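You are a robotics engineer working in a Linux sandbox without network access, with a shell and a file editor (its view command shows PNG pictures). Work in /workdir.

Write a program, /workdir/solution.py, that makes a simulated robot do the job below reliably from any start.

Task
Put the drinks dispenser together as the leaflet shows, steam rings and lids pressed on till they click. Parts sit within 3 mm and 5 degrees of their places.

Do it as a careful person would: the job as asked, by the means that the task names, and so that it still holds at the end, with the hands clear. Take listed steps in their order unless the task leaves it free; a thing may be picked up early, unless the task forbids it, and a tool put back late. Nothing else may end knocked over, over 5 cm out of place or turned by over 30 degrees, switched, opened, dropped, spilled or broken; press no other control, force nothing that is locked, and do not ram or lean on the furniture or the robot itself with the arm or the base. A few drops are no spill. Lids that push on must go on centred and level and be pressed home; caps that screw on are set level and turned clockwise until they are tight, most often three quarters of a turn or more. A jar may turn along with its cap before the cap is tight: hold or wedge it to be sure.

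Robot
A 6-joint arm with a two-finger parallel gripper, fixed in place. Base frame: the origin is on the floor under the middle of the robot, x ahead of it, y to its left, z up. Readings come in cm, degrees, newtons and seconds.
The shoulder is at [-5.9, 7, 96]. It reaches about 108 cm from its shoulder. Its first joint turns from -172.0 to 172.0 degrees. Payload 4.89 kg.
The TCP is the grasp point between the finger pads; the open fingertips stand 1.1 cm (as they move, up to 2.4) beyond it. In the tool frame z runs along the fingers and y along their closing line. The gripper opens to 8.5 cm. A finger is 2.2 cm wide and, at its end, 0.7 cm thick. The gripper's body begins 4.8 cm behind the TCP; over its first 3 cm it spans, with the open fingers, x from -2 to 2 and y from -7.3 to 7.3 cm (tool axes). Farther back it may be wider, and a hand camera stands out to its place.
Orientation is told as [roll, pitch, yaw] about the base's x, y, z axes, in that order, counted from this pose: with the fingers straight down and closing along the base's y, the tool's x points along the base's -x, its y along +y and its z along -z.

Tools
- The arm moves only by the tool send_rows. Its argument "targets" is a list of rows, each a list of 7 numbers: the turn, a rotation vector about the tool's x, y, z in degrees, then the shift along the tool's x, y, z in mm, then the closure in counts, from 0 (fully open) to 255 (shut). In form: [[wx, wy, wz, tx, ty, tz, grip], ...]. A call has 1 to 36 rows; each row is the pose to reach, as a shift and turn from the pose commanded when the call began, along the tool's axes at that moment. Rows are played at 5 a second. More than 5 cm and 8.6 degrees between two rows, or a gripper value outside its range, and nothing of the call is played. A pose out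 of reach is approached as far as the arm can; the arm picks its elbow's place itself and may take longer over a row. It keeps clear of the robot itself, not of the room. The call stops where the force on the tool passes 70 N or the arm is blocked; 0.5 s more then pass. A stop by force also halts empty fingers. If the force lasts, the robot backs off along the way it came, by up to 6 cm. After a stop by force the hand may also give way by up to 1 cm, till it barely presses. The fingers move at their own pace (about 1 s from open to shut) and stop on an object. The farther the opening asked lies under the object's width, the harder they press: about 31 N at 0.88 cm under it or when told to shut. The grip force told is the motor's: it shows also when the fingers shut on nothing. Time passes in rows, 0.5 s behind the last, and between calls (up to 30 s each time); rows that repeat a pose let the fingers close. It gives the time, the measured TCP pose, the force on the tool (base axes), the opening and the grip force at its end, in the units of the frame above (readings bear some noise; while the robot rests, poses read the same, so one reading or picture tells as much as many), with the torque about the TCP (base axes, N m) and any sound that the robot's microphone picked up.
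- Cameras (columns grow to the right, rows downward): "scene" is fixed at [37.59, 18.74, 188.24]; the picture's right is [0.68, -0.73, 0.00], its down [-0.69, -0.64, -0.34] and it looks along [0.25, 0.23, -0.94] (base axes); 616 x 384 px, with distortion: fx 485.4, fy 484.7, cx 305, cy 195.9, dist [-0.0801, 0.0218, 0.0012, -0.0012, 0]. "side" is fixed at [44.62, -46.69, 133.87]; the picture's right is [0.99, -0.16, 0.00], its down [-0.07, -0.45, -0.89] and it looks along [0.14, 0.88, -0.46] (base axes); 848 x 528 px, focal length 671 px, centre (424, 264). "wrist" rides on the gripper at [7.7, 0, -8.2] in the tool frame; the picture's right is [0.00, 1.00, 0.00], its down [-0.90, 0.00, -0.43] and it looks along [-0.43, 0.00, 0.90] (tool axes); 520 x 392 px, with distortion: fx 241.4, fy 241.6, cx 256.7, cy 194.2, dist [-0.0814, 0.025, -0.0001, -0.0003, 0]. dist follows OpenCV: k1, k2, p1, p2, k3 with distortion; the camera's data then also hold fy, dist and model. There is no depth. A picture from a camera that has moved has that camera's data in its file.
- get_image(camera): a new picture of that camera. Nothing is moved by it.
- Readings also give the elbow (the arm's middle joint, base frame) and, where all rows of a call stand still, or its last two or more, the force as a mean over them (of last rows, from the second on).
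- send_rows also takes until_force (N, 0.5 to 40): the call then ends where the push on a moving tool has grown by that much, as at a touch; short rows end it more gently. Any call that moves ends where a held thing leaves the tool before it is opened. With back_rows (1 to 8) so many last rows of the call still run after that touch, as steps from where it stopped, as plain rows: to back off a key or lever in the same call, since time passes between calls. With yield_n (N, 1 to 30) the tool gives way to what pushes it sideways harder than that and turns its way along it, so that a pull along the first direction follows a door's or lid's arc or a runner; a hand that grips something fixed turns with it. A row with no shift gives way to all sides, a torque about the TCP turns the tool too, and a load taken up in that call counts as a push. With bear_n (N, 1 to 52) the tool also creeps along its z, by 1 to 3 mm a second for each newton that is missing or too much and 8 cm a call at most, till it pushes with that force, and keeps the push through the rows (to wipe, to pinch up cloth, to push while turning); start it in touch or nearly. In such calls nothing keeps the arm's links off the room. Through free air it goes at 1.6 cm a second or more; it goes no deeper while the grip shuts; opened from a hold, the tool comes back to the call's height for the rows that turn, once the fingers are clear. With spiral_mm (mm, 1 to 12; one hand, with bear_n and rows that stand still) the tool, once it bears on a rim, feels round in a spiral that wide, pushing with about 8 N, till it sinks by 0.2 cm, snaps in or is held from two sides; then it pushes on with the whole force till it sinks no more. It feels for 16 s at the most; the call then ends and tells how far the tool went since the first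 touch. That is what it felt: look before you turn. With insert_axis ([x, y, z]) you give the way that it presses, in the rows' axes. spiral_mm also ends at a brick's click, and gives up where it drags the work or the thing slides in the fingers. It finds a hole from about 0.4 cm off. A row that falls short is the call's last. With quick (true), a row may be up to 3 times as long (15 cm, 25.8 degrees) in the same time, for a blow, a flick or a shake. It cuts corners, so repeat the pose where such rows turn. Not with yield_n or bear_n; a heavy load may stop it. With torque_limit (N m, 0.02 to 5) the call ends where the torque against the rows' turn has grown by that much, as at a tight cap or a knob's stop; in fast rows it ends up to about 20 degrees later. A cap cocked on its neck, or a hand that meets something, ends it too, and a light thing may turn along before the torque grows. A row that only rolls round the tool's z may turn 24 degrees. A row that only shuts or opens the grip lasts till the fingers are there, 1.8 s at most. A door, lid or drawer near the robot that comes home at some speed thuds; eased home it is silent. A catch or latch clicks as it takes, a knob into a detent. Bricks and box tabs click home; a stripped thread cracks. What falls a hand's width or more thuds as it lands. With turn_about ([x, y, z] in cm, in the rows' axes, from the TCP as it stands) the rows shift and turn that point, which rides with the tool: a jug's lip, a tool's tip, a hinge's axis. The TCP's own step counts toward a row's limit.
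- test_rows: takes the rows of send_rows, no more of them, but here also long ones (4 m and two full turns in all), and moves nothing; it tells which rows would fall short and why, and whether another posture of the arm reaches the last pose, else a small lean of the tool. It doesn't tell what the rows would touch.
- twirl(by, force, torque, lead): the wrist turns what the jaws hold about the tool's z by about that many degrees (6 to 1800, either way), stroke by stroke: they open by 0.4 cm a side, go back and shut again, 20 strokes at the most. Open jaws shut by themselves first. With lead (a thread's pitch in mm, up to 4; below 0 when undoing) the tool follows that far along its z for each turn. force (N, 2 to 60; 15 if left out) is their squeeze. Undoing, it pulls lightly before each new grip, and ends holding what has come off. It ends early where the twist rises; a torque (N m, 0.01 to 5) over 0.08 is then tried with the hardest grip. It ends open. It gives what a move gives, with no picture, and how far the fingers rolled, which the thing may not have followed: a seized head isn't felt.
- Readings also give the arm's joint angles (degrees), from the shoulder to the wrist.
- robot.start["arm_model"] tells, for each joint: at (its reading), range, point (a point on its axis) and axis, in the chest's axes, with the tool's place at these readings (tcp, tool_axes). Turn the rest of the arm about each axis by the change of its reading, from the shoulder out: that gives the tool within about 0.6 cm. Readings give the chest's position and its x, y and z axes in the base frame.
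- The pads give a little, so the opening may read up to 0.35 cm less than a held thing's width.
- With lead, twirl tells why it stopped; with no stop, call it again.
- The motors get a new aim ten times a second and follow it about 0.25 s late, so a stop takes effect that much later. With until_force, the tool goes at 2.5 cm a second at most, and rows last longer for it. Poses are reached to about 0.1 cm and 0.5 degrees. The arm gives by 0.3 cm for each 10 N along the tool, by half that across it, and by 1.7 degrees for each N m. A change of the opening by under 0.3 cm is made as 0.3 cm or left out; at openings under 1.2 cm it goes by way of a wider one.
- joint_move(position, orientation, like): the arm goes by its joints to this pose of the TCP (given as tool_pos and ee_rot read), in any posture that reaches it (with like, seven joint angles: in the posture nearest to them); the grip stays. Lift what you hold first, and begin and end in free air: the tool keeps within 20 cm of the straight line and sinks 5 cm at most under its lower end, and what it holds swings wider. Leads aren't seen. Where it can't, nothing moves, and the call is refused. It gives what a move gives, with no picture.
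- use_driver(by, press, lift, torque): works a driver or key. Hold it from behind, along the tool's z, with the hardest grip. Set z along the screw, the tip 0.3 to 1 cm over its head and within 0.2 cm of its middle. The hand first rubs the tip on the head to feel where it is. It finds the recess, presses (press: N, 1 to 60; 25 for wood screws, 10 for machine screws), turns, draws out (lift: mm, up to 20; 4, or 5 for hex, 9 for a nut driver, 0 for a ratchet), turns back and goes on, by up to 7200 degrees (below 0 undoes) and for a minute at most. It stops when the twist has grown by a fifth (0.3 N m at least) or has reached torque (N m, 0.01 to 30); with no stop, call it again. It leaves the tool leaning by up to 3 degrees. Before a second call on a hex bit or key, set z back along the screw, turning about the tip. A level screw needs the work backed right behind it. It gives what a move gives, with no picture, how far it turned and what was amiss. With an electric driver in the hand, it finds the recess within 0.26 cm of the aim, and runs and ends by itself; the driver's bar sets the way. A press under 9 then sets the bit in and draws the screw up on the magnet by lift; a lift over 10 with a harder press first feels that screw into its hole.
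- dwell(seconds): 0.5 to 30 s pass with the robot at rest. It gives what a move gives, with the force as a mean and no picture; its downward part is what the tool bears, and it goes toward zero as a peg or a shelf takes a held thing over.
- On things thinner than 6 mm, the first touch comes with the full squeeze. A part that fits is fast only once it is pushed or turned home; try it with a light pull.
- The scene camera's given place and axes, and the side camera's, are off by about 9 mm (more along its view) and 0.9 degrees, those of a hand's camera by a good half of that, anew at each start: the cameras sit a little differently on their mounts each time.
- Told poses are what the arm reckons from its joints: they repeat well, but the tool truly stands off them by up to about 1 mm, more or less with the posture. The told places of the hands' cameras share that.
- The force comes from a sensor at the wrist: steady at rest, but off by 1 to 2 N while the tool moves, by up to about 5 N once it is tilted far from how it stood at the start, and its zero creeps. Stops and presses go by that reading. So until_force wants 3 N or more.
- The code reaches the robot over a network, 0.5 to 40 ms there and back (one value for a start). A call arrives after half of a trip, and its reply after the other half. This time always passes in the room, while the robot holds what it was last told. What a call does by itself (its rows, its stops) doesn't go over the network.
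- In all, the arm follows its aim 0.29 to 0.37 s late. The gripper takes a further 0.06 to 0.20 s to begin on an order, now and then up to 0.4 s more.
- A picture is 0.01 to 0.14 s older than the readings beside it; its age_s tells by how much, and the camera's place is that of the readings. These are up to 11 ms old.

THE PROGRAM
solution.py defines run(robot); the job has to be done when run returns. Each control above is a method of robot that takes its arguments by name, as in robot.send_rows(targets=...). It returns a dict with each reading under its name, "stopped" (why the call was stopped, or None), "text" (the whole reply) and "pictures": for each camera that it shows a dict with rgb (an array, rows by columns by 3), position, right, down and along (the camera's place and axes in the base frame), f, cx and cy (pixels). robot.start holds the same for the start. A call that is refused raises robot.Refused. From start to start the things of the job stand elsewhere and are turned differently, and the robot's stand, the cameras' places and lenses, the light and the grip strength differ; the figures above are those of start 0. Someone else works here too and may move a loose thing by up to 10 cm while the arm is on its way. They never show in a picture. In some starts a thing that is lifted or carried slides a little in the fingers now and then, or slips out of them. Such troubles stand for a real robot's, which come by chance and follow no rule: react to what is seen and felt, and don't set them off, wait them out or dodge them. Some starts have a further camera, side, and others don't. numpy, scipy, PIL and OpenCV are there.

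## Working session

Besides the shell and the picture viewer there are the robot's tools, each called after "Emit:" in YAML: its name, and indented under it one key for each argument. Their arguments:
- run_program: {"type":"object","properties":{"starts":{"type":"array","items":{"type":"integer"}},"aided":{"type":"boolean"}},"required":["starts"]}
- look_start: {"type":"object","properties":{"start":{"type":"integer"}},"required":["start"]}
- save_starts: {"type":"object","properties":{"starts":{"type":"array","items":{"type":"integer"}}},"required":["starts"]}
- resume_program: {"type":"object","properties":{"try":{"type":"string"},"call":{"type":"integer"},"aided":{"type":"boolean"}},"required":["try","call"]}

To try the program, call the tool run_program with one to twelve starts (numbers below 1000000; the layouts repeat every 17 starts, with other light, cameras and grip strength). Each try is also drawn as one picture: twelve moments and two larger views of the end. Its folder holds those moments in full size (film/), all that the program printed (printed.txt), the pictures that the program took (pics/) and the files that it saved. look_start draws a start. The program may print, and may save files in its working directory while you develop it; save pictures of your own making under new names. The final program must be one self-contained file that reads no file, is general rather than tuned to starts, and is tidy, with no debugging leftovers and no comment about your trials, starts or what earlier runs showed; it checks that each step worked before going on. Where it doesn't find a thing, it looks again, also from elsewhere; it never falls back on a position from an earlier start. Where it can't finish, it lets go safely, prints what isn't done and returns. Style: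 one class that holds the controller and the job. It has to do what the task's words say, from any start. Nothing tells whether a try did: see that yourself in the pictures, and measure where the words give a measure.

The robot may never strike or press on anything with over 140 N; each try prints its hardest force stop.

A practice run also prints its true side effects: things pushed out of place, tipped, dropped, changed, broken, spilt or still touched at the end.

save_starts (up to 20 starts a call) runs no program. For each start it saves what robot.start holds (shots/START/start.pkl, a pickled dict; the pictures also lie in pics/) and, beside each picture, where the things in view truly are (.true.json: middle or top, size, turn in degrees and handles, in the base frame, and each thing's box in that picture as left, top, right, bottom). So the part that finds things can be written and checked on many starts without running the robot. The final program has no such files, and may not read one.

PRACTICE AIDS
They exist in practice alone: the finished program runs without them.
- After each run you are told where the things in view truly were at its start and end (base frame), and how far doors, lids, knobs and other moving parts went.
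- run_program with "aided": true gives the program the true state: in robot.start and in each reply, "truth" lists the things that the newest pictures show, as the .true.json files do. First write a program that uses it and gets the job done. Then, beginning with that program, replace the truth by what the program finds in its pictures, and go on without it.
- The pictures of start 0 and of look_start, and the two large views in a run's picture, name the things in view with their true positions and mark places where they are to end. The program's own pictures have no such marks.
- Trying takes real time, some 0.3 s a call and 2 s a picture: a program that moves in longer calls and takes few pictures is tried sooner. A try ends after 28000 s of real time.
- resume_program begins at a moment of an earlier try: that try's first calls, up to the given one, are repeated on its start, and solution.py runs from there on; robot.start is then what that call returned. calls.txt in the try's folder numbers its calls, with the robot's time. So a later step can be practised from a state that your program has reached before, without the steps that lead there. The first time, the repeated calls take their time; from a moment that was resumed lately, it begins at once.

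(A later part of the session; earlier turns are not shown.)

```bash
cd /workdir; cat src/d_planning.py
```

```text
# ---------------------------------------------------------------- the leaflet's steps

def lane_steps(shape, colours, y, z, depth, drop=0.0, press=False):
    """Three steps that lower a part into each lane: it enters this deep, and may be let drop the last bit."""
    return [Step(shape, colour, frame(place=[(x, y, z + depth + 2.5), (x, y, z + depth + 0.35), (x, y, z + drop)]),
                 shift(x, y, z), press) for x, colour in zip(LANES, colours)]


def leaflet_steps(flavours):
    """The steps in order. A way and a home are poses of the part in the body's frame."""
    bay = shift(0, BAY_Y, FLOOR_Z)
    return ([Step(PAN, "grey", bay @ frame(place=[(0, -7, 2.2), (0, -1, 1.4), (0, -1, 0.05), (0, 0.1, 0.05)]), bay, False),
             Step(GRID, "grey", bay @ frame(place=[(0, -9.5, 2.6), (0, -3, 2.3), (0, -3, 1.4)]), bay @ shift(0, 0, 0.9), False)]
            + lane_steps(NOZZLE, ["red"] * 3, HOLE_Y, SHELF_Z - 2.2, 2.2, drop=0.6)
            + lane_steps(FUNNEL, ["white"] * 3, HOLE_Y, SHELF_Z, 1.0)
            + lane_steps(RING, ["blue"] * 3, HOLE_Y, SHELF_Z + 2.8, 0.6, press=True)
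            + lane_steps(CANISTER, flavours, SEAT_Y, TOP_Z, 0.8)
            + lane_steps(STIRRER, ["white"] * 3, SEAT_Y, TOP_Z + 0.3, 6.3, drop=0.5)
            + lane_steps(LID, flavours, SEAT_Y, TOP_Z + 6, 0.6, press=True))


Step = namedtuple("Step", "shape colour way home press")
STAGES = {PAN.name: shift(0, SEAT_Y, RAIL_Z) @ turn(Z, (0, 180)), GRID.name: frame(place=[(7.5 * s, -6, SHELF_Z) for s in SIDES])}
BASES = {GRID.name: PAN, FUNNEL.name: NOZZLE, RING.name: FUNNEL, STIRRER.name: CANISTER, LID.name: CANISTER}


# ---------------------------------------------------------------- grips

PICK_PLAY, RELEASE_PLAY = 1.1, 0.7
BACK_OFF = 6.0
ROOMY = 2.5
ANY_TILT, SOME_TILT = range(-135, 136, 15), (0, 10, -10, 20, -20, 32, -32, 45, -45)


def give_grips(shape, spins, *kinds):
    """Notes the shape's grips: tool poses in its frame, by kind and by the spins that leave the shape the same.

    A kind is a width, frames whose y is the closing line, heights of the pads' lowest corner in those frames,
    tilts about the closing line, and a cost.
    """
    grips = []
    for width, seats, lows, tilts, cost in kinds:
        balls = hand_balls(width + 0.2)
        for seat, low, lean in product(seats, lows, tilts):
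            aside, a = 0.55 * np.clip(lean / 35, -1, 1), np.radians(lean)
            height = low + 0.45 * max(np.cos(a), 0) + (1.1 - abs(aside)) * abs(np.sin(a))
            pose = seat @ shift(height * Z) @ turn(Y, lean) @ frame(FINGERS_DOWN) @ shift(aside, 0, 0.45 - fingertip(width))
            swept = moved(pose @ frame(place=np.outer((0, -1, -2, -4), Z)), balls[:, :3])
            if (distance(shape, swept.reshape(-1, 3)).reshape(4, -1) - balls[:, 3]).min() > 0.03:
                grips.append((pose, width, cost + 0.5 * lows.index(low) + abs(lean) / 90))
    poses, shape.widths, shape.costs = map(np.array, zip(*grips))
    shape.spins = turn(Z, np.arange(spins) * 360 / spins)
    shape.grips = shape.spins @ poses[:, None]


def seats(headings, *places):
    return [shift(x, y, 0) @ turn(Z, yaw) for x, y in places or [(0, 0)] for yaw in headings]


def by_its_ends(length):
    return length, [shift(x, 0, length / 2) @ turn(X, 90) for x in (0, 0.5, -0.5)], (-0.45, -0.15), (0,), 2


give_grips(BODY, 1, (6.36, seats((90, 270), (0, SEAT_Y - 1.5)), (TOP_Z + 0.1,), SOME_TILT[:7], 0))
give_grips(PAN, 1, (3.5, seats((90, 270), (0, -5.9), (0, -5.0)), (0.2,), SOME_TILT, 0))
give_grips(GRID, 2, (5.6, seats([0], (6.8, 0), (7.8, 0)), (-0.55,), (52, 57, 62), 0),
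           (5.6, seats([0], (0, 0), (3, 0), (-3, 0)), (0.2,), SOME_TILT, 0.5))
give_grips(NOZZLE, 24, (2.8, seats([0]), (2.3, 1.9, 1.2), ANY_TILT, 0), (1.7, seats([0]), (0.3, -0.4, -1), ANY_TILT, 1),
           by_its_ends(3.2))
give_grips(FUNNEL, 24, (5.2, seats([0]), (2.0, 2.4), ANY_TILT, 0), (3.6, seats([0]), (-0.3, -1), ANY_TILT, 1), by_its_ends(3.4))
give_grips(RING, 24, (5.2, seats([0]), (0.65, 0.3), ANY_TILT, 0), by_its_ends(1.4))
give_grips(CANISTER, 1, (5.4, seats((90, 270), (0, 0), (0, 2), (0, -2)), (4.6, 5.2, 3.0), ANY_TILT, 0),
           (7.2, seats((0, 180)), (4.0, 5.0), ANY_TILT, 0.9))
give_grips(STIRRER, 24, (1.4, seats([0]), (4.2, 4.6, 3.4), ANY_TILT, 0), (3.8, seats([0]), (0.1,), ANY_TILT, 1.5))
give_grips(LID, 2, (1.0, seats([90]), (1.55,), SOME_TILT, 0), (3.5, seats([0]), (1.55,), SOME_TILT, 0.3),
           (5.4, seats([90]), (0.65,), ANY_TILT, 0.6), (7.2, seats([0]), (0.65,), ANY_TILT, 0.9))

# The parted fingertips' leading corners on the grid's front slat, and their lower edges on top of a ring or lid.
GRID_PUSH = SimpleNamespace(widths=np.full(4, 7.0), grips=np.array(
    [[shift(0, -2.8, 1.0) @ turn(X, lean) @ turn(Z, 90 * side) @ frame(FINGERS_DOWN) @ shift(1.1 * side, 0, -fingertip(7))
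      for side in SIDES] for lean in (12, 20, 30, 40)]))
CAP_PUSH = SimpleNamespace(widths=np.full(len(SOME_TILT), 3.8), grips=np.array(
    [shift(0, 0, 1.37) @ turn(Z, np.arange(0, 360, 15)) @ turn(Y, lean) @ frame(FINGERS_DOWN)
     @ shift(1.1 * np.sign(lean), 0, -fingertip(3.8)) for lean in SOME_TILT]))


# ---------------------------------------------------------------- free space

def free_space(room, points, radii, things):
    """For each set of balls, its least gap from the table and the things; what is roomy isn't measured closely."""
    gap = points[..., 2] - radii - room.table.level
    radii = np.broadcast_to(radii, gap.shape)
    low, high = points.reshape(-1, 3).min(0, initial=np.inf), points.reshape(-1, 3).max(0, initial=-np.inf)
    for thing in things:
        centre, reach = middle(thing), thing.shape.radius + ROOMY
        if gap.size and norm(centre - centre.clip(low, high)) < reach + radii.max():
            near = norm(points - centre) < reach + radii
            local, size = moved(inverse(thing.pose), points[near]), radii[near]
            found = box_distance(thing.shape.bounds[None], local)[:, 0] - size
            close = found < ROOMY
            found[close] = distance(thing.shape, local[close]) - size[close]
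            gap[near] = np.minimum(gap[near], found)
    return gap.min(-1, initial=ROOMY)


def clearance(room, poses, opening, things, load=()):
    """For each tool pose, the least gap that hand, arm and load (points in the tool frame) leave."""
    balls = np.concatenate([hand_balls(opening), np.pad(np.reshape(load, (-1, 3)), ((0, 0), (0, 1)))])
    _, *joints = arm_frames(posture(poses, room.shoulder), room.shoulder)
    links = [a + share * (b - a) for a, b, count in zip(joints, joints[1:], (8, 3, 3)) for share in np.linspace(0, 1, count)]
    return np.minimum(free_space(room, moved(poses, balls[:, :3]), balls[:, 3], things),
                      free_space(room, np.stack(links, 1), 5.5, things))


def awkwardness(room, poses):
    """A cost for each tool pose: infinite out of reach, and rising with lean, stretch and roll."""
    q, lean = posture(poses, room.shoulder), angle_between(poses[..., :3, 2], -Z)
    cost = ((lean / 35) ** 2 + np.interp(stretch(q), (76, 80, FULL_STRETCH), (0, 1, 4))
            + np.interp(np.degrees(abs(q[..., 5])), (138, 160, 170), (0, 0.8, 5)))
    return np.where(reachable(q) & (lean < 66), cost, np.inf)


def backing(pose):
    """The hand's poses as it draws back from a grip."""
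    return np.stack([pose @ shift(0, 0, -back) for back in (0, 1, 2.5, BACK_OFF)])


def rising(pose):
    """The way straight down to a pose."""
    return frame(place=np.outer((4, 2, 0.8, 0), Z)) @ pose


def grip_costs(room, shape, way, play, fixed, loose):
    """The cost of each grip for leading a thing along a way of poses, with the hand coming or going at the last.

    Fixed things in the way rule a grip out. Loose ones make it dear, as they have to be put aside first.
    """
    held = line(*way, step=1.5)[:, None, None] @ shape.grips
    free = backing(held[-1])
    cost = np.max([awkwardness(room, poses) for poses in (held[0], held[-1], free[-1])], 0)
    for things, price in ((fixed, np.inf), (loose, 20)):
        gap = np.full(cost.shape, ROOMY)
        for width in np.unique(shape.widths):
            for poses, opening in [(p, min(width + play, FULL_OPENING)) for p in free] + [(p, width) for p in held[::-1]]:
                left = np.isfinite(cost) & (gap > 0.05) & (shape.widths == width)[:, None]
                if left.any():
                    gap[left] = np.minimum(gap[left], clearance(room, poses[left], opening, things))
        cost = cost + np.where(gap > 0.05, 2 * np.maximum(0.7 - gap, 0) + 0.2 * (ROOMY - gap), price)
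    return cost


def in_the_way(room, way, grip, opening, things, shape=None):
    """The things that the hand, or the shape that it leads, would touch along a way."""
    poses = line(*way, step=1.0)
    hand = np.concatenate([poses @ grip, backing(way[-1] @ grip)])
    swept = moved(poses, shape.rim[::3] + 0.5 * Z).reshape(1, -1, 3) if shape else np.zeros((1, 0, 3))
    floor = clearance(room, hand, opening, []).min()
    return [thing for thing in things if clearance(room, hand, opening, [thing]).min() < min(0.05, floor)
            or distance(thing.shape, moved(inverse(thing.pose), swept[0])).min(initial=np.inf) < 0.8]


# ---------------------------------------------------------------- moves

def parking_places(room, shape, things, rests):
    """Poses at rest on free places that are easy to reach. The long parts go on the empty body."""
    if shape.name in STAGES:
        return [room.body.pose @ place for place in STAGES[shape.name] for _ in rests]
    spots = lattice((*room.table.low, 0), (*room.table.high, 0), 2)
    spots = spots[(inset(room.table, spots) > 6) & (norm(spots[:, :2] - room.shoulder[:2]) < 95)]
    spots[:, 2] = support(room.table, spots)
    gap = inset(room.table, spots) - 2
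    if any(thing.shape in (PAN, GRID) for thing in room.loose):
        gap = np.minimum(gap, box_distance(block(22, (-20, 0), 9)[None], moved(inverse(room.body.pose), spots))[:, 0] + 3)
    for thing in things:
        above = moved(inverse(thing.pose), spots + np.multiply.outer((0.5, 8, 16, 24), Z)[:, None])
        if thing.shape is BOARD:
            gap = np.minimum(gap, abs((abs(above[0, :, :2]) - BOARD.bounds[1, :2]).max(1)) + 1.5)
        else:
            gap = np.minimum(gap, box_distance(thing.shape.bounds[None], above)[..., 0].min(0) - 2 * (thing is room.body))
    merit = np.minimum(gap, 8) - 0.25 * np.maximum(abs(norm(spots[:, :2] - room.shoulder[:2]) - 66) - 10, 0)
    merit[gap < 4.5] = -np.inf
    places, upright = [], [thing for thing in things if thing.shape is not BOARD]
    for _ in range(3):
        if not np.isfinite(merit.max(initial=-np.inf)):
            break
        spot = spots[merit.argmax()]
        merit[norm(spots - spot) < 10] = -np.inf
        for rest in rests:
            for yaw in [0] if shape.round and abs(rest[2, 2]) > 0.99 else range(0, 360, 45):
                pose = turn(Z, yaw) @ rest @ shift(-shape.middle * (1, shape is not CANISTER, 1))
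                pose = shift(spot - moved(pose, shape.rim)[:, 2].min() * Z) @ pose
                rim = moved(pose, shape.rim)
                foot = rim[rim[:, 2] < spot[2] + 1.2]
                if ((support(room.table, spot + 1.2 * (foot - spot)) == spot[2]).all()
                        and overlap(SimpleNamespace(shape=shape, pose=pose), upright, 1.2) == 0):
                    places.append(pose)
    return places


def choose_move(room, part, way=None, barred=()):
    """The next move that brings the part nearer to the end of its way: straight there, or to a parking place.

    Without a way the part is just put aside. Grips near the barred tool poses are shunned.
    """
    shape, fixed, loose = part.shape, without(room.fixed, part), without(room.loose, part)
    start = grip_costs(room, shape, rising(part.pose), PICK_PLAY, fixed, loose) + shape.costs[:, None]
    for pose in barred:
        apart = untwist((inverse(pose) @ part.pose @ shape.grips).reshape(-1, 4, 4)).reshape(*start.shape, 6)
        start[(norm(apart[..., :3]) < 1.5) & (norm(apart[..., 3:]) < 0.4)] += 4
    ways = [way]
    costs = [np.full(start.shape, np.inf) if way is None else grip_costs(room, shape, way, RELEASE_PLAY, fixed, loose)]
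    totals = np.array([(start.min(1) + costs[0].min(1)).min()])
    for rests in (shape.rests[:1], shape.rests[1:]):
        if totals.min() > 9 and np.isfinite(start.min()):
            for place in parking_places(room, shape, fixed + loose, rests):
                ways.append(rising(place))
                costs.append(grip_costs(room, shape, ways[-1], PICK_PLAY, fixed + loose, []))
            best = np.array(costs).min(2)
            hops = (best[:, None] + best + shape.costs).min(2) + 5
            ahead = np.concatenate([[0], hops[1:, 0]])
            totals = (start.min(1) + best).min(1) + (0 if way is None else np.minimum(ahead, (hops + ahead).min(1)))
            if np.isfinite(totals.min()):
                break
    if not np.isfinite(totals.min()):
        return None
    goal = totals.argmin()
    kind = (start.min(1) + costs[goal].min(1)).argmin()
    rolls = [posture(pose @ shape.grips[kind], room.shoulder)[:, 5] for pose in (part.pose, ways[goal][-1])]
    pairs = start[kind][:, None] + costs[goal][kind] + 0.1 * abs(rolls[0][:, None] - rolls[1])
    if shape is STIRRER and goal == 0:
        pairs += 3 * (np.subtract.outer(np.arange(24), np.arange(24)) % 6 > 0)
    first, last = np.unravel_index(pairs.argmin(), pairs.shape)
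    grip, width, spin = shape.grips[kind, first], shape.widths[kind], shape.spins[last] @ inverse(shape.spins[first])
    blockers = (in_the_way(room, rising(part.pose), grip, width + PICK_PLAY, loose)
                + in_the_way(room, ways[goal] @ spin, grip, width + RELEASE_PLAY, loose, shape))
    return SimpleNamespace(grip=grip, width=width, spin=spin, way=ways[goal] @ spin, final=goal == 0, blockers=blockers,
                           cost=totals.min())


def working_cost(room, pose, steps):
    """How hard the hardest of the steps would be with the body at this pose."""
    fixed, worst = without(room.fixed, room.body) + [put(room.body, pose)], 0
    for step in steps:
        way = pose @ np.concatenate([[shift(0, 0, max(18 - step.way[0, 2, 3], 0)) @ step.way[0]], step.way])
        costs = grip_costs(room, step.shape, way, RELEASE_PLAY, fixed, []).min(1)
        if step.shape is GRID:
            staged = [grip_costs(room, GRID, rising(place), PICK_PLAY, fixed, []).min(1) for place in pose @ STAGES[GRID.name]]
            costs = np.maximum(costs, np.min(staged, 0))
        worst = max(worst, costs.min())
        if worst == np.inf:
            break
    return worst


def body_move(room, steps):
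    """A short drag that brings the body to where the arm can work on it, or None if there is no need or no way."""
    body, fixed = room.body, without(room.fixed, room.body)
    hardest = [steps[i] for i in (0, 1, 11, 13)]
    least, move, tried = working_cost(room, body.pose, hardest) - 1, None, 0
    moves = np.array([(*place, yaw) for place in lattice((-27, -27, 0), (27, 27, 0), 3) for yaw in range(-30, 31, 10)])
    poses = frame(place=moves[:, :3]) @ body.pose @ turn(Z, moves[:, 3])
    reach = norm(moved(poses, np.array([(0, -13, 0), (0, 4, 0)]))[..., :2] - room.shoulder[:2])
    foot = along_box(block(12, 8.3, (0.7, 0.7)), 2)[:, 0]
    for pose in poses[np.argsort(np.maximum(abs(reach - 66) - 10, 0).sum(1) + 0.2 * norm(moves * (1, 1, 1, 0.2)))]:
        if least < 5.5 or tried > (25 if move else 80):
            break
        swept = moved(line(body.pose, pose, step=3), foot)
        gap = np.min([distance(t.shape, moved(inverse(t.pose), swept.reshape(-1, 3))) for t in fixed], 0).reshape(len(swept), -1)
        if gap.min() < min(0.8, gap[0].min() - 0.1) or inset(room.table, swept[-1]).min() < 3:
            continue
        way, cost, tried = np.array([body.pose, pose]), working_cost(room, pose, hardest), tried + 1
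        if cost < least:
            costs = np.maximum(*(grip_costs(room, BODY, w, PICK_PLAY, fixed, []) for w in (way, way[::-1]))) + BODY.costs[:, None]
            if np.isfinite(costs.min()):
                least, grip = cost, BODY.grips[costs.argmin(), 0]
                move = SimpleNamespace(grip=grip, width=BODY.widths[0], way=way,
                                       blockers=in_the_way(room, way, grip, FULL_OPENING, room.loose, BODY))
    return move


def route(room, start, end, opening, things, load=()):
    """The legs of a free way between two tool poses, as low as it may be, or None."""
    best, best_margin = None, -np.inf
    cruise = room.table.level + 12 if norm(end[:2, 3] - start[:2, 3]) > 6 else -np.inf
    for (leave, come), draw_in, rise in product(((0, 0), (5, 0), (0, 5), (5, 5)), (0, 14, -2), (0, 4, 8, 13, 18, 24, 31, 39)):
        poses = np.array([start, start @ shift(0, 0, -leave), end @ shift(0, 0, -come), end])
        ends = posture(poses, room.shoulder)
        vias, heights = ends[1:3].copy(), poses[1:3, 2, 3]
        vias[:, 2] += np.maximum(max(heights.min(), cruise) + rise - heights, 0)
        limit = np.sqrt(np.maximum(stretch(ends[[0, 3]]).clip(79 - min(draw_in, 0)) ** 2 - vias[:, 2] ** 2, 0))
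        vias[:, 1] = np.minimum(np.maximum(vias[:, 1] - draw_in, np.minimum(vias[:, 1], 30)), limit)
        stops = np.concatenate([ends[:2], vias, ends[2:]])
        if stretch(stops[1:]).max() > max(FULL_STRETCH + 0.2, stretch(stops[0]) + 0.01):
            continue
        legs = [arm_frames(np.linspace(a, b, 100), room.shoulder)[0] for a, b in zip(stops, stops[1:]) if norm(a - b) > 1e-6]
        if not legs:
            return []
        path = np.concatenate(legs)
        travel = np.concatenate([[0], np.cumsum(np.dot((1, 0.15), gaps(path)))])
        kept = np.searchsorted(travel, np.linspace(0, travel[-1], int(travel[-1] / 1.2) + 2)).clip(0, len(path) - 1)
        gap, travel = clearance(room, path[kept], opening, things, load), travel[kept]
        needed = np.minimum(gap[0] + 0.15 * travel, gap[-1] + 0.15 * (travel[-1] - travel)).clip(None, ROOMY) - 0.3
        margin = (gap - needed).min()
        if margin >= 0:
            return legs
        if margin > best_margin and gap.min() > min(0.6, gap[0], gap[-1]) - 0.08:
            best, best_margin = legs, margin
    return best


def viewpoints(room, start, place, away, count, things):
    """Free tool poses that look at the place from sides as different as may be, in a handy order."""
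    azimuth, elevation = np.array(list(product(range(0, 360, 20), (82, 68, 54, 42)))).T
    level, up = bearing(azimuth), np.radians(elevation)[:, None]
    rays = np.cos(up) * level + np.sin(up) * Z
    ahead = -np.cos(up - 0.2) * level - np.sin(up - 0.2) * Z
    right = np.cross(Z, -level)
    poses = frame(np.stack([right, np.cross(ahead, right), ahead], -1), place + away * rays) @ inverse(CAMERA_MOUNT)
    cost = 0.3 * awkwardness(room, poses)
    cost[clearance(room, poses, FULL_OPENING, things) < 2] = np.inf
    around = place + lattice((-1.5, -1.5, 0), (1.5, 1.5, 0), 1.5)
    tall = [thing for thing in things if thing.shape in (BODY, LEAFLET, CANISTER) and norm(middle(thing) - place) > 3]
    for i in np.flatnonzero(np.isfinite(cost)):
        cost[i] += 4 * hidden(SimpleNamespace(pose=poses[i] @ CAMERA_MOUNT), around, tall).mean()
    rolls, roll, chosen = posture(poses, room.shoulder)[:, 5], posture(start, room.shoulder)[5], []
    apart = np.full(len(poses), 90.0)
    while len(chosen) < count and np.isfinite(cost.min()):
        chosen.append(np.argmin(cost + np.maximum(45 - apart, 0) / 12 + abs(rolls - roll) / count))
        cost[chosen[-1]], apart = np.inf, np.minimum(apart, angle_between(rays, rays[chosen[-1]]))
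    chosen.sort(key=lambda i: rolls[i])
    return poses[chosen[::-1] if chosen and abs(rolls[chosen[-1]] - roll) < abs(rolls[chosen[0]] - roll) else chosen]
```

```bash
cd /workdir; sed -n 1,340p src/e_job.py
```

```text
# ---------------------------------------------------------------- the controller and the job

SQUEEZE = 0.9
TOUCH, PRESSES = 5, (28, 38)
PERCHES = (SHELF_Z, TOP_Z + 0.3, FLOOR_Z + 1.5, TOP_Z + 3, TOP_Z + 7)
CONFIRMED = 0.42
WANTED = ([(CANISTER, colour, 1) for colour in FLAVOURS[::-1]] + [(LID, colour, 1) for colour in FLAVOURS[::-1]]
          + [(RING, "blue", 3), (NOZZLE, "red", 3), (PAN, "grey", 1), (GRID, "grey", 1), (FUNNEL, "white", 3),
             (STIRRER, "white", 3)])


def paced(path):
    """The rows for a fine path: as long as rows may be, easing in and out."""
    far, swing = gaps(path)
    travel = np.concatenate([[0], np.cumsum(np.maximum(far / 4.6, swing / 7.8))])
    ramp = np.arange(1, int(travel[-1] + 3.6))
    speeds = np.minimum(1, 0.4 * np.minimum(ramp, ramp[::-1]))
    stops = np.interp(np.cumsum(speeds) / speeds.sum() * travel[-1], travel, np.arange(len(path)))
    return [blend(path[i], path[i + 1], [stop - i])[0] for stop in stops for i in [min(int(stop), len(path) - 2)]]


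class Assembler:
    """Drives the arm, keeps a model of the table up to date and works through the leaflet.

    A step that goes amiss raises RuntimeError; the hand is then freed and the step is begun again.
    """

    def __init__(self, robot):
        self.robot = robot
        shoulder = np.add(robot.start["chest position"], robot.start["arm_model"]["point"][0])
        self.room = SimpleNamespace(shoulder=shoulder, table=SimpleNamespace(level=-np.inf), body=None, fixed=[], loose=[])
        self.correction, self.gains, self.blur = np.eye(4), None, None
        self.opening, self.held, self.flavours = FULL_OPENING, None, FLAVOURS
        self.seated, self.barred, self.clicked = [], [], False
        self.note(robot.start)
        self.aim = self.pose

    @property
    def things(self):
        return self.room.fixed + self.room.loose

    def covers(self, *left_out):
        """The things that may hide others."""
        return [thing for thing in without(self.things, *left_out) if thing.shape is not BOARD]

    # ------------------------------------------------------------ moving

    def note(self, reply):
        turned = Rotation.from_euler("xyz", reply["ee_rot"], degrees=True).as_matrix()
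        self.reply, self.pose, self.width = reply, frame(turned @ FINGERS_DOWN, reply["tool_pos"]), reply["gripper_width"]
        self.clicked |= any(row.startswith("heard") and ("snap" in row or "click" in row) for row in reply["text"].split("\n"))

    def play(self, poses, **options):
        """Sends tool poses as rows. Tells whether all of them were played."""
        closure, played = float(np.clip(255 * (1 - self.opening / FULL_OPENING), 0, 255)), True
        while played and len(poses):
            steps = untwist(inverse(self.aim) @ np.array(poses[:36]))
            count = 1 + int(np.cumprod(np.degrees(norm(np.diff(steps[:, 3:], axis=0))) < 8.5).sum())
            rows = [[*np.degrees(step[3:]).tolist(), *(10 * step[:3]).tolist(), closure] for step in steps[:count]]
            self.note(self.robot.send_rows(targets=rows, **options))
            played = not (self.reply["stopped"] or "out of reach" in self.reply["text"] or "bear_n" in options)
            self.aim, poses = poses[count - 1] if played else self.pose, poses[count:]
            if self.held and (self.width < self.opening + 0.3 or "left the tool" in self.reply["text"]):
                part, self.held = self.held, None
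                part.pose, part.flat, part.match = self.pose @ part.in_hand, False, 0
                raise RuntimeError("the part slipped out")
        return played

    def set_opening(self, opening):
        opening = min(opening, FULL_OPENING)
        if opening != self.opening:
            self.opening = opening
            self.play([self.aim] * 2)

    def steady(self):
        """Takes out what is left between the arm's aim and its pose."""
        far, swing = gaps(np.array([self.pose, self.aim]))
        if far[0] > 0.05 or swing[0] > 0.25:
            target, self.aim = self.aim, self.pose
            self.play([target] * 2)

    def slide(self, *poses, step=1.2):
        """Goes straight through the poses."""
        return self.play(line(self.aim, *poses, step=step)[1:])

    def feel(self, *poses, step=0.45, force=TOUCH):
        """Goes straight through the poses and stops at a touch. Gives how far short of the last one it ended."""
        self.play(line(self.aim, *poses, step=step)[1:], until_force=force)
        return norm(poses[-1][:3, 3] - self.pose[:3, 3])

    def travel(self, target, opening=None):
        """Goes by a free way to a pose in free air, and arrives with this opening."""
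        if opening is not None:
            self.set_opening(min(opening, self.opening))
        load = moved(self.held.in_hand, some(self.held.shape.rim, 150)) if self.held else ()
        legs = route(self.room, self.aim, target, self.width, without(self.things, self.held), load)
        if legs is None:
            raise RuntimeError("no free way")
        rows = [self.aim, *(pose for leg in legs for pose in paced(leg)), target, target]
        played = self.play(rows[1:])
        if played and norm(self.pose[:3, 3] - target[:3, 3]) > 0.5:
            self.steady()
        if not played or norm(self.pose[:3, 3] - target[:3, 3]) > 0.5:
            passed = np.argmin([norm(pose[:3, 3] - self.pose[:3, 3]) for pose in rows])
            self.slide(*rows[max(passed - 3, 0):max(passed, 1)][::-1])
            raise RuntimeError("stopped on the way")
        if opening is not None:
            self.set_opening(opening)

    # ------------------------------------------------------------ looking

    def picture(self):
        return self.robot.get_image(camera="wrist")["pictures"]["wrist"], self.width

    def develop(self, pictures):
        views = [make_view(picture, width, self.correction) for picture, width in pictures]
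        if self.gains is None:
            self.gains, self.blur = white_balance(views), excess_blur(views)
        for view in views:
            classify(view, self.gains)
            sharpen(view, self.blur)
        return views

    def snap(self):
        return self.develop([self.picture()])

    def pictures_from(self, poses):
        pictures = []
        for pose in poses:
            with suppress(RuntimeError, self.robot.Refused):
                self.travel(pose, None if self.held else FULL_OPENING)
                pictures.append(self.picture())
        return pictures

    def pictures_of(self, place, away, count):
        return self.pictures_from(viewpoints(self.room, self.aim, place, away, count, self.things))

    def watched_place(self):
        """Where the scene camera looks, a little under the shoulder's height."""
        scene = self.robot.start["pictures"]["scene"]
        eye, along = np.array(scene["position"]), np.array(scene["along"])
        return eye + along * (self.room.shoulder[2] - 20 - eye[2]) / along[2]

    def survey(self, turn_number):
        """Pictures from two arcs over the table; each turn takes them from other places."""
        ahead = self.watched_place() - self.room.shoulder
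        yaws = np.degrees(np.arctan2(ahead[1], ahead[0])) + np.linspace(-40, 40, 6) * (1, 1.2, 0.8)[turn_number % 3]
        poses = np.array([shift(self.room.shoulder + 11 * Z) @ turn(Z, yaw) @ shift(reach * X) @ turn(Z, roll) @ frame(FINGERS_DOWN)
                          for reach, arc in ((62, yaws), (82, yaws[::-1])) for yaw in arc
                          for roll in [(0, 70, -70)[turn_number % 3]]])
        return self.pictures_from(poses[reachable(posture(poses, self.room.shoulder))])

    def search_table(self, shape, colour, views, count, level=None):
        table = self.room.table
        return search(shape, colour, views, self.covers(), table, table.low, table.high, count, level)

    def map_table(self, body, views):
        """Notes the body, the table, and the leaflet on its stand."""
        room = self.room
        room.body, room.fixed, room.table = body, [body], find_table(views, body)
        room.fixed += self.search_table(LEAFLET, "paper", views, 1, room.table.level + 0.5)

    def take_stock(self):
        """Finds the body, sets the hand's camera right on it, and then finds all else."""
        room, pictures, centre = self.room, [], self.watched_place()
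        for turn_number in range(3):
            pictures += self.survey(turn_number)
            views = self.develop(pictures)
            body = find_body(views, centre - (65, 65, 0), centre + (65, 65, 25))
            if body and body.match > 0.4:
                break
        else:
            return False
        self.map_table(body, views)
        close = self.pictures_of(body.pose[:3, 3] + 13 * Z, 26, 7)
        for views in (close, close + pictures, close + pictures):
            views = self.develop(views)
            fitted, self.correction = calibrate(body, views, self.correction)
            body.pose = fitted.pose
        self.map_table(body, views)
        room.table.boards = find_boards(views, self.covers(), room.table)
        for turn_number in (1, 2, 3):
            for shape, colour, count in WANTED:
                count -= len(self.loose_parts(shape, colour))
                room.loose += self.search_table(shape, colour, views, count) if count else []
            if turn_number == 3 or len(room.loose) == sum(count for _, _, count in WANTED):
                break
            views += self.develop(self.survey(turn_number))
        room.fixed += room.table.boards + find_holders(views, room.table.boards, self.covers())
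        patches = moved(body.pose, np.array([lattice((x - 1, SEAT_Y - 1, TOP_Z), (x + 1, SEAT_Y + 1, TOP_Z), 1) for x in LANES]))
        shares = {colour: votes(views, patches, colour, []).mean(1) for colour in FLAVOURS}
        self.flavours = max(permutations(FLAVOURS), key=lambda order: sum(shares[c][i] for i, c in enumerate(order)))
        return True

    def loose_parts(self, shape, colour):
        return [part for part in self.room.loose if part.shape is shape and part.colour == colour]

    def refit(self, thing, views):
        """The thing as it shows in the views, near where it was thought to be."""
        others = self.covers(thing) + [put(board, shift(-0.25 * Z) @ board.pose) for board in self.room.table.boards]

        def fitted(*spread):
            return better(*(judge(fit(thing, views, others, springs(spread), reaches), views, others)
                            for reaches in ((2, 2, 1.5, 1.5), (8, 6, 4, 3, 2, 1.5, 1.5))), margin=0.02)

        if len(views) == 1:
            return fitted(1, 1, 0.005, 0.03, 0.03, 10) if thing.flat else fitted(0.3, 0.3, 0.08, 3, 3, 8)
        seen = [fitted(1, 1, 0.005, 0.03, 0.03, 10)] if thing.flat else []
        if not seen or seen[0].match < SURE + 0.1:
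            seen.append(settle(fitted(1, 1, 0.5, 8, 8, 15), views, others, self.room.table))
        return better(seen[0], seen[-1], margin=0.03)

    def place_body(self, pose):
        change = pose @ inverse(self.room.body.pose)
        self.room.body.pose = pose
        for part in self.seated:
            part.pose = change @ part.pose

    def refit_body(self, views):
        """Brings the body, and what is seated on it, up to date. Gives it as seen, judged by what shows best of it."""
        group = [self.room.body] + [part for part in self.seated if part.shape in (CANISTER, LID)]
        others = self.covers(*group)

        def fitted(spread, reaches):
            things = fit_together(group, views, others, springs(spread), reaches)
            return put(max((judge(t, views, others + without(things, t)) for t in things), key=lambda t: t.evidence), things[0].pose)

        seen = fitted((0.1, 0.1, 0.03, 0.03, 0.03, 0.3), (4, 3, 2, 1.5, 1.5))
        if seen.match < SURE:
            seen = better(seen, fitted((2, 2, 0.03, 0.03, 0.03, 6), (20, 14, 10, 7, 5, 3, 2, 1.5, 1.5)))
        if seen.match > CONFIRMED:
            self.place_body(seen.pose)
        return seen

    def locate_body(self):
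        """Looks at the body from a safe distance. If it isn't there, searches round its place for it or for a canister on it."""
        body, place = self.room.body, middle(self.room.body)
        views = self.develop(self.pictures_of(place + 5 * Z, 34, 2))
        if views and self.refit_body(views).match > CONFIRMED:
            return
        views += self.develop(self.pictures_of(place + 5 * Z, 42, 5))
        if not views or self.refit_body(views).match > CONFIRMED:
            return
        found = [find_body(views, place + (-30, -30, 5), place + (30, 30, 10))]
        found += [put(seen, seen.pose @ inverse(part.step.home)) for part in self.seated if part.shape is CANISTER
                  for seen in search(CANISTER, part.colour, views, [], self.room.table, place[:2] - 30, place[:2] + 30, 1, lowest(part))]
        best = max(filter(None, found), key=lambda thing: thing.match, default=None)
        if best and best.match > CONFIRMED:
            self.place_body(shift(*best.pose[:2, 3], body.pose[2, 3]) @ turn(Z, heading(best.pose)))
            self.refit_body(views)

    def adopt(self, thing, seen):
        thing.pose, thing.flat, thing.match = seen.pose, seen.flat, seen.match

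    def hunt(self, shape, colour, views, things, low, high):
        """Such parts as may lie between two corners on the table, or else may have fallen onto the body."""
        table, around = self.room.table, moved(self.room.body.pose, corners(BODY.bounds))[:, :2]
        found = search(shape, colour, views, things, table, low, high, 1)
        for height in PERCHES:
            if all(thing.match < SURE for thing in found):
                found += search(shape, colour, views, things, table, around.min(0), around.max(0), 1, table.level + height)
        return found

    def follow_neighbours(self, part, views):
        """Brings the loose things round the part up to date; one that has left its place is sought nearby."""
        for other in without(self.room.loose, part):
            place = middle(other)
            if norm(place - middle(part)) > part.shape.radius + other.shape.radius + 10:
                continue
            seen = judge(put(other, other.pose), views, self.covers(other), 3)
            if len(views) > 1 or seen.evidence < 0:
                seen = self.refit(other, views)
                if seen.evidence < -0.5:
                    other.match = 0
                    seen = max([seen] + search(other.shape, other.colour, views, self.covers(other), self.room.table,
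                                               place[:2] - 13, place[:2] + 13, 1), key=lambda t: t.match)
                if seen.match > SURE:
                    self.adopt(other, seen)

    def locate(self, part):
        """Brings the part and its neighbours up to date; where it isn't found, looks farther afield."""
        room, place = self.room, middle(part)
        views = self.develop(self.pictures_of(place, 17 + 0.8 * part.shape.radius, 2))
        self.follow_neighbours(part, views)
        seen, others = self.refit(part, views) if views else judge(part, [], []), self.covers(part)
        level = support(room.table, place[None])[0] if lowest(part) < room.table.level + 1.8 else lowest(part)
        if seen.match < SURE + 0.08 or part.shape is GRID:
            seen = max(seen, recognise(part.shape, part.colour, views, others, room.table, place, level), key=lambda t: t.evidence)
        if seen.match < CONFIRMED:
            views += self.develop(self.pictures_of(place, 30, 4))
            if not views:
                raise RuntimeError("no sight of the part")
            seen = max(seen, self.refit(part, views), key=lambda t: t.match)
        if seen.match < CONFIRMED:
            found = self.hunt(part.shape, part.colour, views, others, place[:2] - 20, place[:2] + 20)
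            seen = better(seen, max(found, key=lambda t: t.match, default=seen))
        if seen.match < LIKELY:
            room.loose = without(room.loose, part)
            raise RuntimeError("part not found")
        self.adopt(part, seen)

    def confirm(self, part):
        """Takes a close look at the part, unless it is small and surely stands upright."""
        if part.match < SURE or not part.flat or tilt(part) > 3 or part.shape in (PAN, GRID):
            self.locate(part)

    # ------------------------------------------------------------ handling

    def grasp(self, part, move):
        """Closes the fingers on the part, after a last look at it."""
        self.travel(backing(part.pose @ move.grip)[-1], move.width + PICK_PLAY)
        self.steady()
        views = self.snap()
        if part is self.room.body:
            self.refit_body(views)
        else:
            seen, part.match = judge(self.refit(part, views), views, self.covers(part), by_colour=False), 0
            if seen.match < LIKELY or norm(middle(seen) - middle(part)) > 0.6:
                self.barred.append(part.pose @ move.grip)
                raise RuntimeError("the part isn't where it was")
            self.follow_neighbours(part, views)
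            if len(in_the_way(self.room, rising(part.pose), move.grip, self.width - 0.3,
                              without(self.room.loose, part))) > len(move.blockers):
                raise RuntimeError("something has come in the way")
            part.pose = seen.pose
        way = backing(part.pose @ move.grip)
        if self.feel(way[-1] @ shift(0, 0, 0.5), way[0]) < 0.25:
            self.steady()
            self.set_opening(max(move.width - SQUEEZE, 0))
            if -0.45 < self.width - move.width < 0.3:
                self.held, self.clicked = part, False
                part.in_hand, part.taken = inverse(move.grip), way[0]
                return
        self.barred.append(way[0])
        self.let_go(move.width + PICK_PLAY)
        raise RuntimeError("no hold on the part")

    def let_go(self, opening):
```

```bash
cd /workdir; sed -n 341,670p src/e_job.py
```

```text
        """Opens the fingers and draws the hand back."""
        if self.held:
            self.held.pose, self.held = self.pose @ self.held.in_hand, None
        self.set_opening(opening)
        self.play([*line(self.aim, back := backing(self.aim)[-1], step=1.2)[1:], back])

    def sight_hold(self):
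        """Measures in one picture how the held part sits in the fingers and where the body is. Gives that view."""
        self.steady()
        part, views, axes = self.held, self.snap(), self.pose[:3, :3]
        part.pose = self.pose @ part.in_hand

        def fitted(start, spread, reaches):
            return judge(fit(put(part, start), views, [], springs(spread, axes), reaches), views, [], by_colour=False)

        seen = fitted(part.pose, (0.08, 0.03, 0.04, 0.2, 0.4, 0.3), (4, 3, 2, 1.5, 1.5))
        if seen.match < SURE + 0.1:
            pivot = self.pose @ shift(0, 0, fingertip(self.width) - 0.6)
            starts = [shift(-drop * Z) @ pivot @ turn(Y, swing) @ inverse(pivot) @ part.pose
                      for drop in (0, 0.5) for swing in (0, -11, 11, -24, 24)]
            slid = max((fitted(start, (0.5, 0.03, 0.5, 0.3, 8, 0.5), (14, 10, 7, 5, 3, 2, 1.5, 1.5)) for start in starts),
                       key=lambda thing: thing.match)
            seen = better(seen, slid) if slid.match > CONFIRMED else seen
        if seen.match > LIKELY:
            part.pose, part.in_hand = seen.pose, inverse(self.pose) @ seen.pose
        if self.refit_body(views).evidence < -2:
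            raise RuntimeError("the body isn't where it was")
        return views

    def can_follow(self, way):
        """Whether the hand can go along these tool poses, with what it holds, and touch nothing."""
        poses = np.concatenate([line(*way, step=1.0), backing(way[-1])])
        return (np.isfinite(awkwardness(self.room, poses).max())
                and clearance(self.room, poses, self.width, without(self.things, self.held)).min() > -0.1)

    def set_down(self, way):
        """Lowers the held part by touch along tool poses, and lets it go."""
        if self.feel(way[-2]) < 0.3:
            self.feel(shift(-0.12 * Z) @ way[-1], step=0.15)
        self.let_go(self.width + PICK_PLAY)

    def park(self, way):
        """Sets the held part down at the end of its way."""
        part = self.held
        self.travel(way[0] @ inverse(part.in_hand))
        self.sight_hold()
        if not self.can_follow(way @ inverse(part.in_hand)):
            raise RuntimeError("the part has turned in the fingers")
        self.set_down(way @ inverse(part.in_hand))
        part.pose, part.flat = way[-1], True

    def insert(self, step, spin):
        """Leads the held part home. Tells whether it got there."""
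        part, body = self.held, self.room.body
        self.travel(body.pose @ step.way[0] @ spin @ inverse(part.in_hand))
        for _ in range(3):
            views = self.sight_hold()
            way = body.pose @ self.seat_offset(step, views) @ step.way @ spin @ inverse(part.in_hand)
            if not self.can_follow(way):
                break
            if self.lead_in(step, way):
                return True
            self.slide(shift(max(way[1, 2, 3] - self.aim[2, 3], 0) * Z) @ self.aim, step=0.6)
            self.feel(way[0])
        return False

    def seat_offset(self, step, views):
        """How the seated part that takes this one has used its play, in the body's frame."""
        body = self.room.body
        for base in self.seated:
            if base.shape is BASES.get(step.shape.name) and norm(base.step.home[:2, 3] - step.home[:2, 3]) < 1:
                others = self.covers(base)
                seen = fit(base, views, others, springs((0.08, 0.08, 0.02, 0.1, 0.1, 1)), (4, 3, 2, 1.5, 1.5))
                if judge(seen, views, others).match > LIKELY:
                    base.pose = seen.pose
                off = inverse(body.pose) @ base.pose
                yaw = 0 if base.shape.round else heading(off)
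                return shift(*off[:2, 3], 0) @ turn(Z, yaw) @ shift(*-step.home[:2, 3], 0)
        return np.eye(4)

    def lead_in(self, step, way):
        """Follows the tool's way by touch, feels round where the part catches, and presses those parts that click."""
        if self.feel(way[0], way[1]) > 0.3:
            return False
        self.steady()
        if step.shape is PAN:
            for aside in (0, 0.17, -0.17, 0.34, -0.34):
                above, down, home = shift(aside * self.room.body.pose[:3, 0]) @ way[1:]
                if self.feel(above, down, step=0.15) < 0.25:
                    return self.feel(home, step=0.15) < 0.2
                self.slide(above)
            return False
        short = self.feel(shift(-0.1 * Z) @ way[-1], step=0.25 if step.shape is STIRRER else 0.15)
        slack = 0.45 if step.press or step.shape is GRID else 0.25
        if short < slack or step.shape is GRID:
            return short < slack
        self.play([self.aim] * 5, bear_n=8, spiral_mm=3, insert_axis=(-Z @ self.pose[:3, :3]).tolist())
        self.play([self.aim] * 3, bear_n=1)
        return self.feel(shift(*self.pose[:2, 3] - way[-1][:2, 3], -0.1) @ way[-1], step=0.15) < slack

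    def press_on(self, part):
        """Presses on the part's top with both fingertips, harder if need be. Tells whether it has clicked."""
        touch = part.pose @ self.pushing_pose(CAP_PUSH, part, shift(0.6 * Z) @ part.pose[None].repeat(2, 0))
        above = shift(0.6 * Z) @ touch
        self.travel(backing(above)[-2], CAP_PUSH.widths[0])
        self.steady()
        for force in PRESSES:
            if self.feel(above) < 0.3:
                self.feel(shift(-2.2 * Z) @ touch, step=0.15, force=force)
                self.slide(above, step=0.6)
            if self.clicked:
                break
        self.slide(backing(above)[-1])
        return self.clicked

    def pushing_pose(self, pushes, part, way):
        """The handiest of the tool's poses, in the part's frame, for pushing it along a way."""
        costs = grip_costs(self.room, pushes, way, 0, self.room.fixed, without(self.room.loose, part))
        if costs.min() > 20:
            raise RuntimeError("no room to push the part")
        costs += angle_between((way[-1] @ pushes.grips)[..., :3, 0], self.aim[:3, 0]) / 60
        return pushes.grips.reshape(-1, 4, 4)[costs.argmin()]

    def push_grid(self, grid, step):
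        """Slides the grid back along the pan with the fingertips, steering it so that its ribs drop in."""
        body = self.room.body
        way = np.array([body.pose @ step.home, shift(-1.2 * body.pose[:3, 1]) @ body.pose @ step.way[-1] @ shift(0, 0, -0.5)])
        tool = self.pushing_pose(GRID_PUSH, grid, way)
        self.travel(backing(way[1] @ tool)[-2], GRID_PUSH.widths[0])
        self.steady()
        views = self.snap()
        self.refit_body(views)
        home = body.pose @ self.seat_offset(step, views) @ step.home
        seen = self.refit(grid, views)
        x, y, _ = (inverse(home) @ (seen if seen.match > CONFIRMED else grid).pose)[:3, 3]
        start, *pushes = home @ frame(place=[(x, y - 1, 0), (x, y, 0), (0, 0.4 * y, 0), (0, 0.15, 0)]) @ tool
        grid.match = 0
        if self.feel(start) < 0.3:
            self.feel(*pushes, step=0.15)
            self.slide(start)
            grid.pose = frame(grid.pose[:3, :3], home[:3, 3])
        self.slide(backing(start)[-1])

    def fetch(self, part, way=None):
        """Picks the part up for its way, after putting aside what blocks that. Gives the move that it was taken for."""
        for _ in range(5):
            move = choose_move(self.room, part, way, self.barred)
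            if move is None:
                break
            if way is None or not move.blockers:
                self.grasp(part, move)
                self.slide(shift(4 * Z) @ self.aim, step=0.8)
                return move
            self.put_aside(move.blockers[0])
        part.match = 0
        raise RuntimeError("no grip on the part")

    def put_aside(self, part):
        self.confirm(part)
        self.park(self.fetch(part).way)

    def free_hand(self):
        """Sets down whatever is held: on a free place if there is a way to one, else where it was taken from."""
        part = self.held
        if part:
            single = SimpleNamespace(grips=(part.shape.spins @ inverse(part.in_hand))[None], widths=np.array([self.width]))
            others = without(self.things, part)
            places = parking_places(self.room, part.shape, others, part.shape.rests)
            costs = np.array([grip_costs(self.room, single, rising(place), PICK_PLAY, others, [])[0] for place in places])
            way = rising(part.taken)
            if np.isfinite(costs.min(initial=np.inf)):
                place, spin = np.unravel_index(costs.argmin(), costs.shape)
                way = rising(places[place] @ single.grips[0, spin])
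            self.travel(way[0])
            self.set_down(way)
            part.flat = False

    # ------------------------------------------------------------ the job

    def bring_body_in_reach(self, steps):
        """Drags the body nearer where the arm couldn't work on it as it stands."""
        body = self.room.body
        move = body_move(self.room, steps)
        if move is None:
            return True
        for blocker in move.blockers:
            self.put_aside(blocker)
        self.grasp(body, move)
        start, end = move.way @ move.grip
        self.slide(shift(0.3 * Z) @ self.aim, shift(0.3 * Z) @ end, step=0.6)
        self.slide(end, step=0.1)
        self.let_go(move.width + PICK_PLAY)
        self.locate_body()
        return False

    def next_part(self, step):
        """The part that is to go in next: one that has been begun with, else the nearest. Searches if none is known."""
        room, found = self.room, []
        if not self.loose_parts(step.shape, step.colour):
            for turn_number in range(3):
                if all(part.match < CONFIRMED for part in found):
                    found += self.hunt(step.shape, step.colour, self.develop(self.survey(turn_number)), self.covers(),
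                                       room.table.low, room.table.high)
            if not found:
                raise LookupError("the part is nowhere to be seen")
            room.loose.append(max(found, key=lambda part: part.match))
            room.loose[-1].match = 0
        home = (room.body.pose @ step.home)[:3, 3]
        return min(self.loose_parts(step.shape, step.colour), key=lambda part: norm(middle(part) - home) - 100 * (part.step is step))

    def is_home(self, part, step):
        """Whether the part sits in its place, or, if it is to be pressed on, lies ready for that."""
        off = inverse(self.room.body.pose @ step.home) @ part.pose
        swing = angle_between(off[:3, 2], Z)
        if not part.shape.round:
            swing = max(swing, angle_between(off[:3, 0], part.shape.spins[:, :3, 0]).min())
        apart = moved(off, part.shape.middle[None])[0] - part.shape.middle
        apart[2] -= np.clip(apart[2], 0, 0.25 * step.press)
        return norm(apart) < 0.28 and swing < 4

    def lies_on_pan(self, grid, step):
        off = inverse(self.room.body.pose @ step.home) @ grid.pose
        return grid.shape is GRID and abs(off[0, 0]) > 0.98 and (abs(off[:3, 3] - (0, -2, 0.3)) < (1, 2.5, 0.8)).all()

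    def check_seat(self, part, step):
        """Looks where the part has come to lie, and from more sides if that isn't plainly its place."""
        views = self.snap()
        for more in (0, 3):
            views += self.develop(self.pictures_of(middle(part), 22, more)) if more else []
            self.refit_body(views)
            seen = self.refit(part, views)
            if seen.match > LIKELY and self.is_home(seen, step):
                return self.adopt(part, seen)
        self.locate(part)

    def work_on(self, step):
        """One move toward the end of a step. Tells whether the step is done."""
        self.free_hand()
        room, part = self.room, self.next_part(step)
        self.confirm(part)
        part.step = step
        if not self.is_home(part, step):
            if not self.lies_on_pan(part, step):
                move = self.fetch(part, room.body.pose @ step.way)
                if not move.final:
                    self.park(move.way)
                    return False
                if not self.insert(step, move.spin):
                    raise RuntimeError("the part didn't go in")
                self.let_go(move.width + RELEASE_PLAY)
                part.flat = False
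                if step.shape is not GRID:
                    part.pose = room.body.pose @ step.home @ move.spin
            if step.shape is GRID:
                self.push_grid(part, step)
            self.check_seat(part, step)
            if not self.is_home(part, step):
                return False
        part.fast, self.clicked = not step.press or self.press_on(part), False
        if not part.fast:
            self.check_seat(part, step)
            if not self.is_home(part, step):
                return False
        room.loose, room.fixed, self.seated = without(room.loose, part), room.fixed + [part], self.seated + [part]
        return True

    def look_over(self):
        """Looks at the whole dispenser. Parts that have left their places count as loose again."""
        room = self.room
        views = self.develop(self.pictures_of(middle(room.body) + 6 * Z, 30, 4))
        if views and self.refit_body(views).match > CONFIRMED:
            for part in self.seated:
                part.flat, seen = False, self.refit(part, views)
                if seen.evidence < -1.5 or seen.match > SURE and norm(middle(seen) - middle(part)) > 0.5:
                    part.match = 0
                    room.loose, room.fixed, self.seated = room.loose + [part], without(room.fixed, part), without(self.seated, part)

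    def persist(self, work, tries):
        """Repeats the work until it is done."""
        for _ in range(tries):
            try:
                if work():
                    return True
            except (RuntimeError, self.robot.Refused):
                for remedy in (self.locate_body, self.free_hand):
                    with suppress(RuntimeError, self.robot.Refused):
                        remedy()
            except LookupError:
                break
        return False

    def open_steps(self, steps):
        return [step for step in steps if not any(part.step is step for part in self.seated)]

    def assemble(self):
        """Does the job. Gives the names of what isn't done."""
        if not self.take_stock():
            return ["everything, as the dispenser's body wasn't found"]
        steps = leaflet_steps(self.flavours)
        self.persist(partial(self.bring_body_in_reach, steps), 5)
        for _ in range(2):
            if not all(self.persist(partial(self.work_on, step), 14) for step in self.open_steps(steps)):
                break
            self.look_over()
            if not self.open_steps(steps):
                break
        return ([f"{step.colour} {step.shape.name}" for step in self.open_steps(steps)]
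                + [f"the click of a {part.shape.name}" for part in self.seated if not part.fast])

    def finish(self):
        """Leaves the hand empty, open and well above the work."""
        with suppress(RuntimeError, self.robot.Refused):
            self.free_hand()
        with suppress(RuntimeError, self.robot.Refused):
            if self.held:
                self.feel(shift((self.room.table.level - self.aim[2, 3]) * Z) @ self.aim)
                self.let_go(self.width + PICK_PLAY)
            q = posture(self.pose, self.room.shoulder)
            self.travel(arm_frames(np.array([q[0], 50, 38, 0, np.pi / 2, q[5]]), self.room.shoulder)[0], FULL_OPENING)


def run(robot):
    assembler = Assembler(robot)
    left = assembler.assemble()
    assembler.finish()
    print("Not done: " + ", ".join(left) if left else "The dispenser is assembled.")
```

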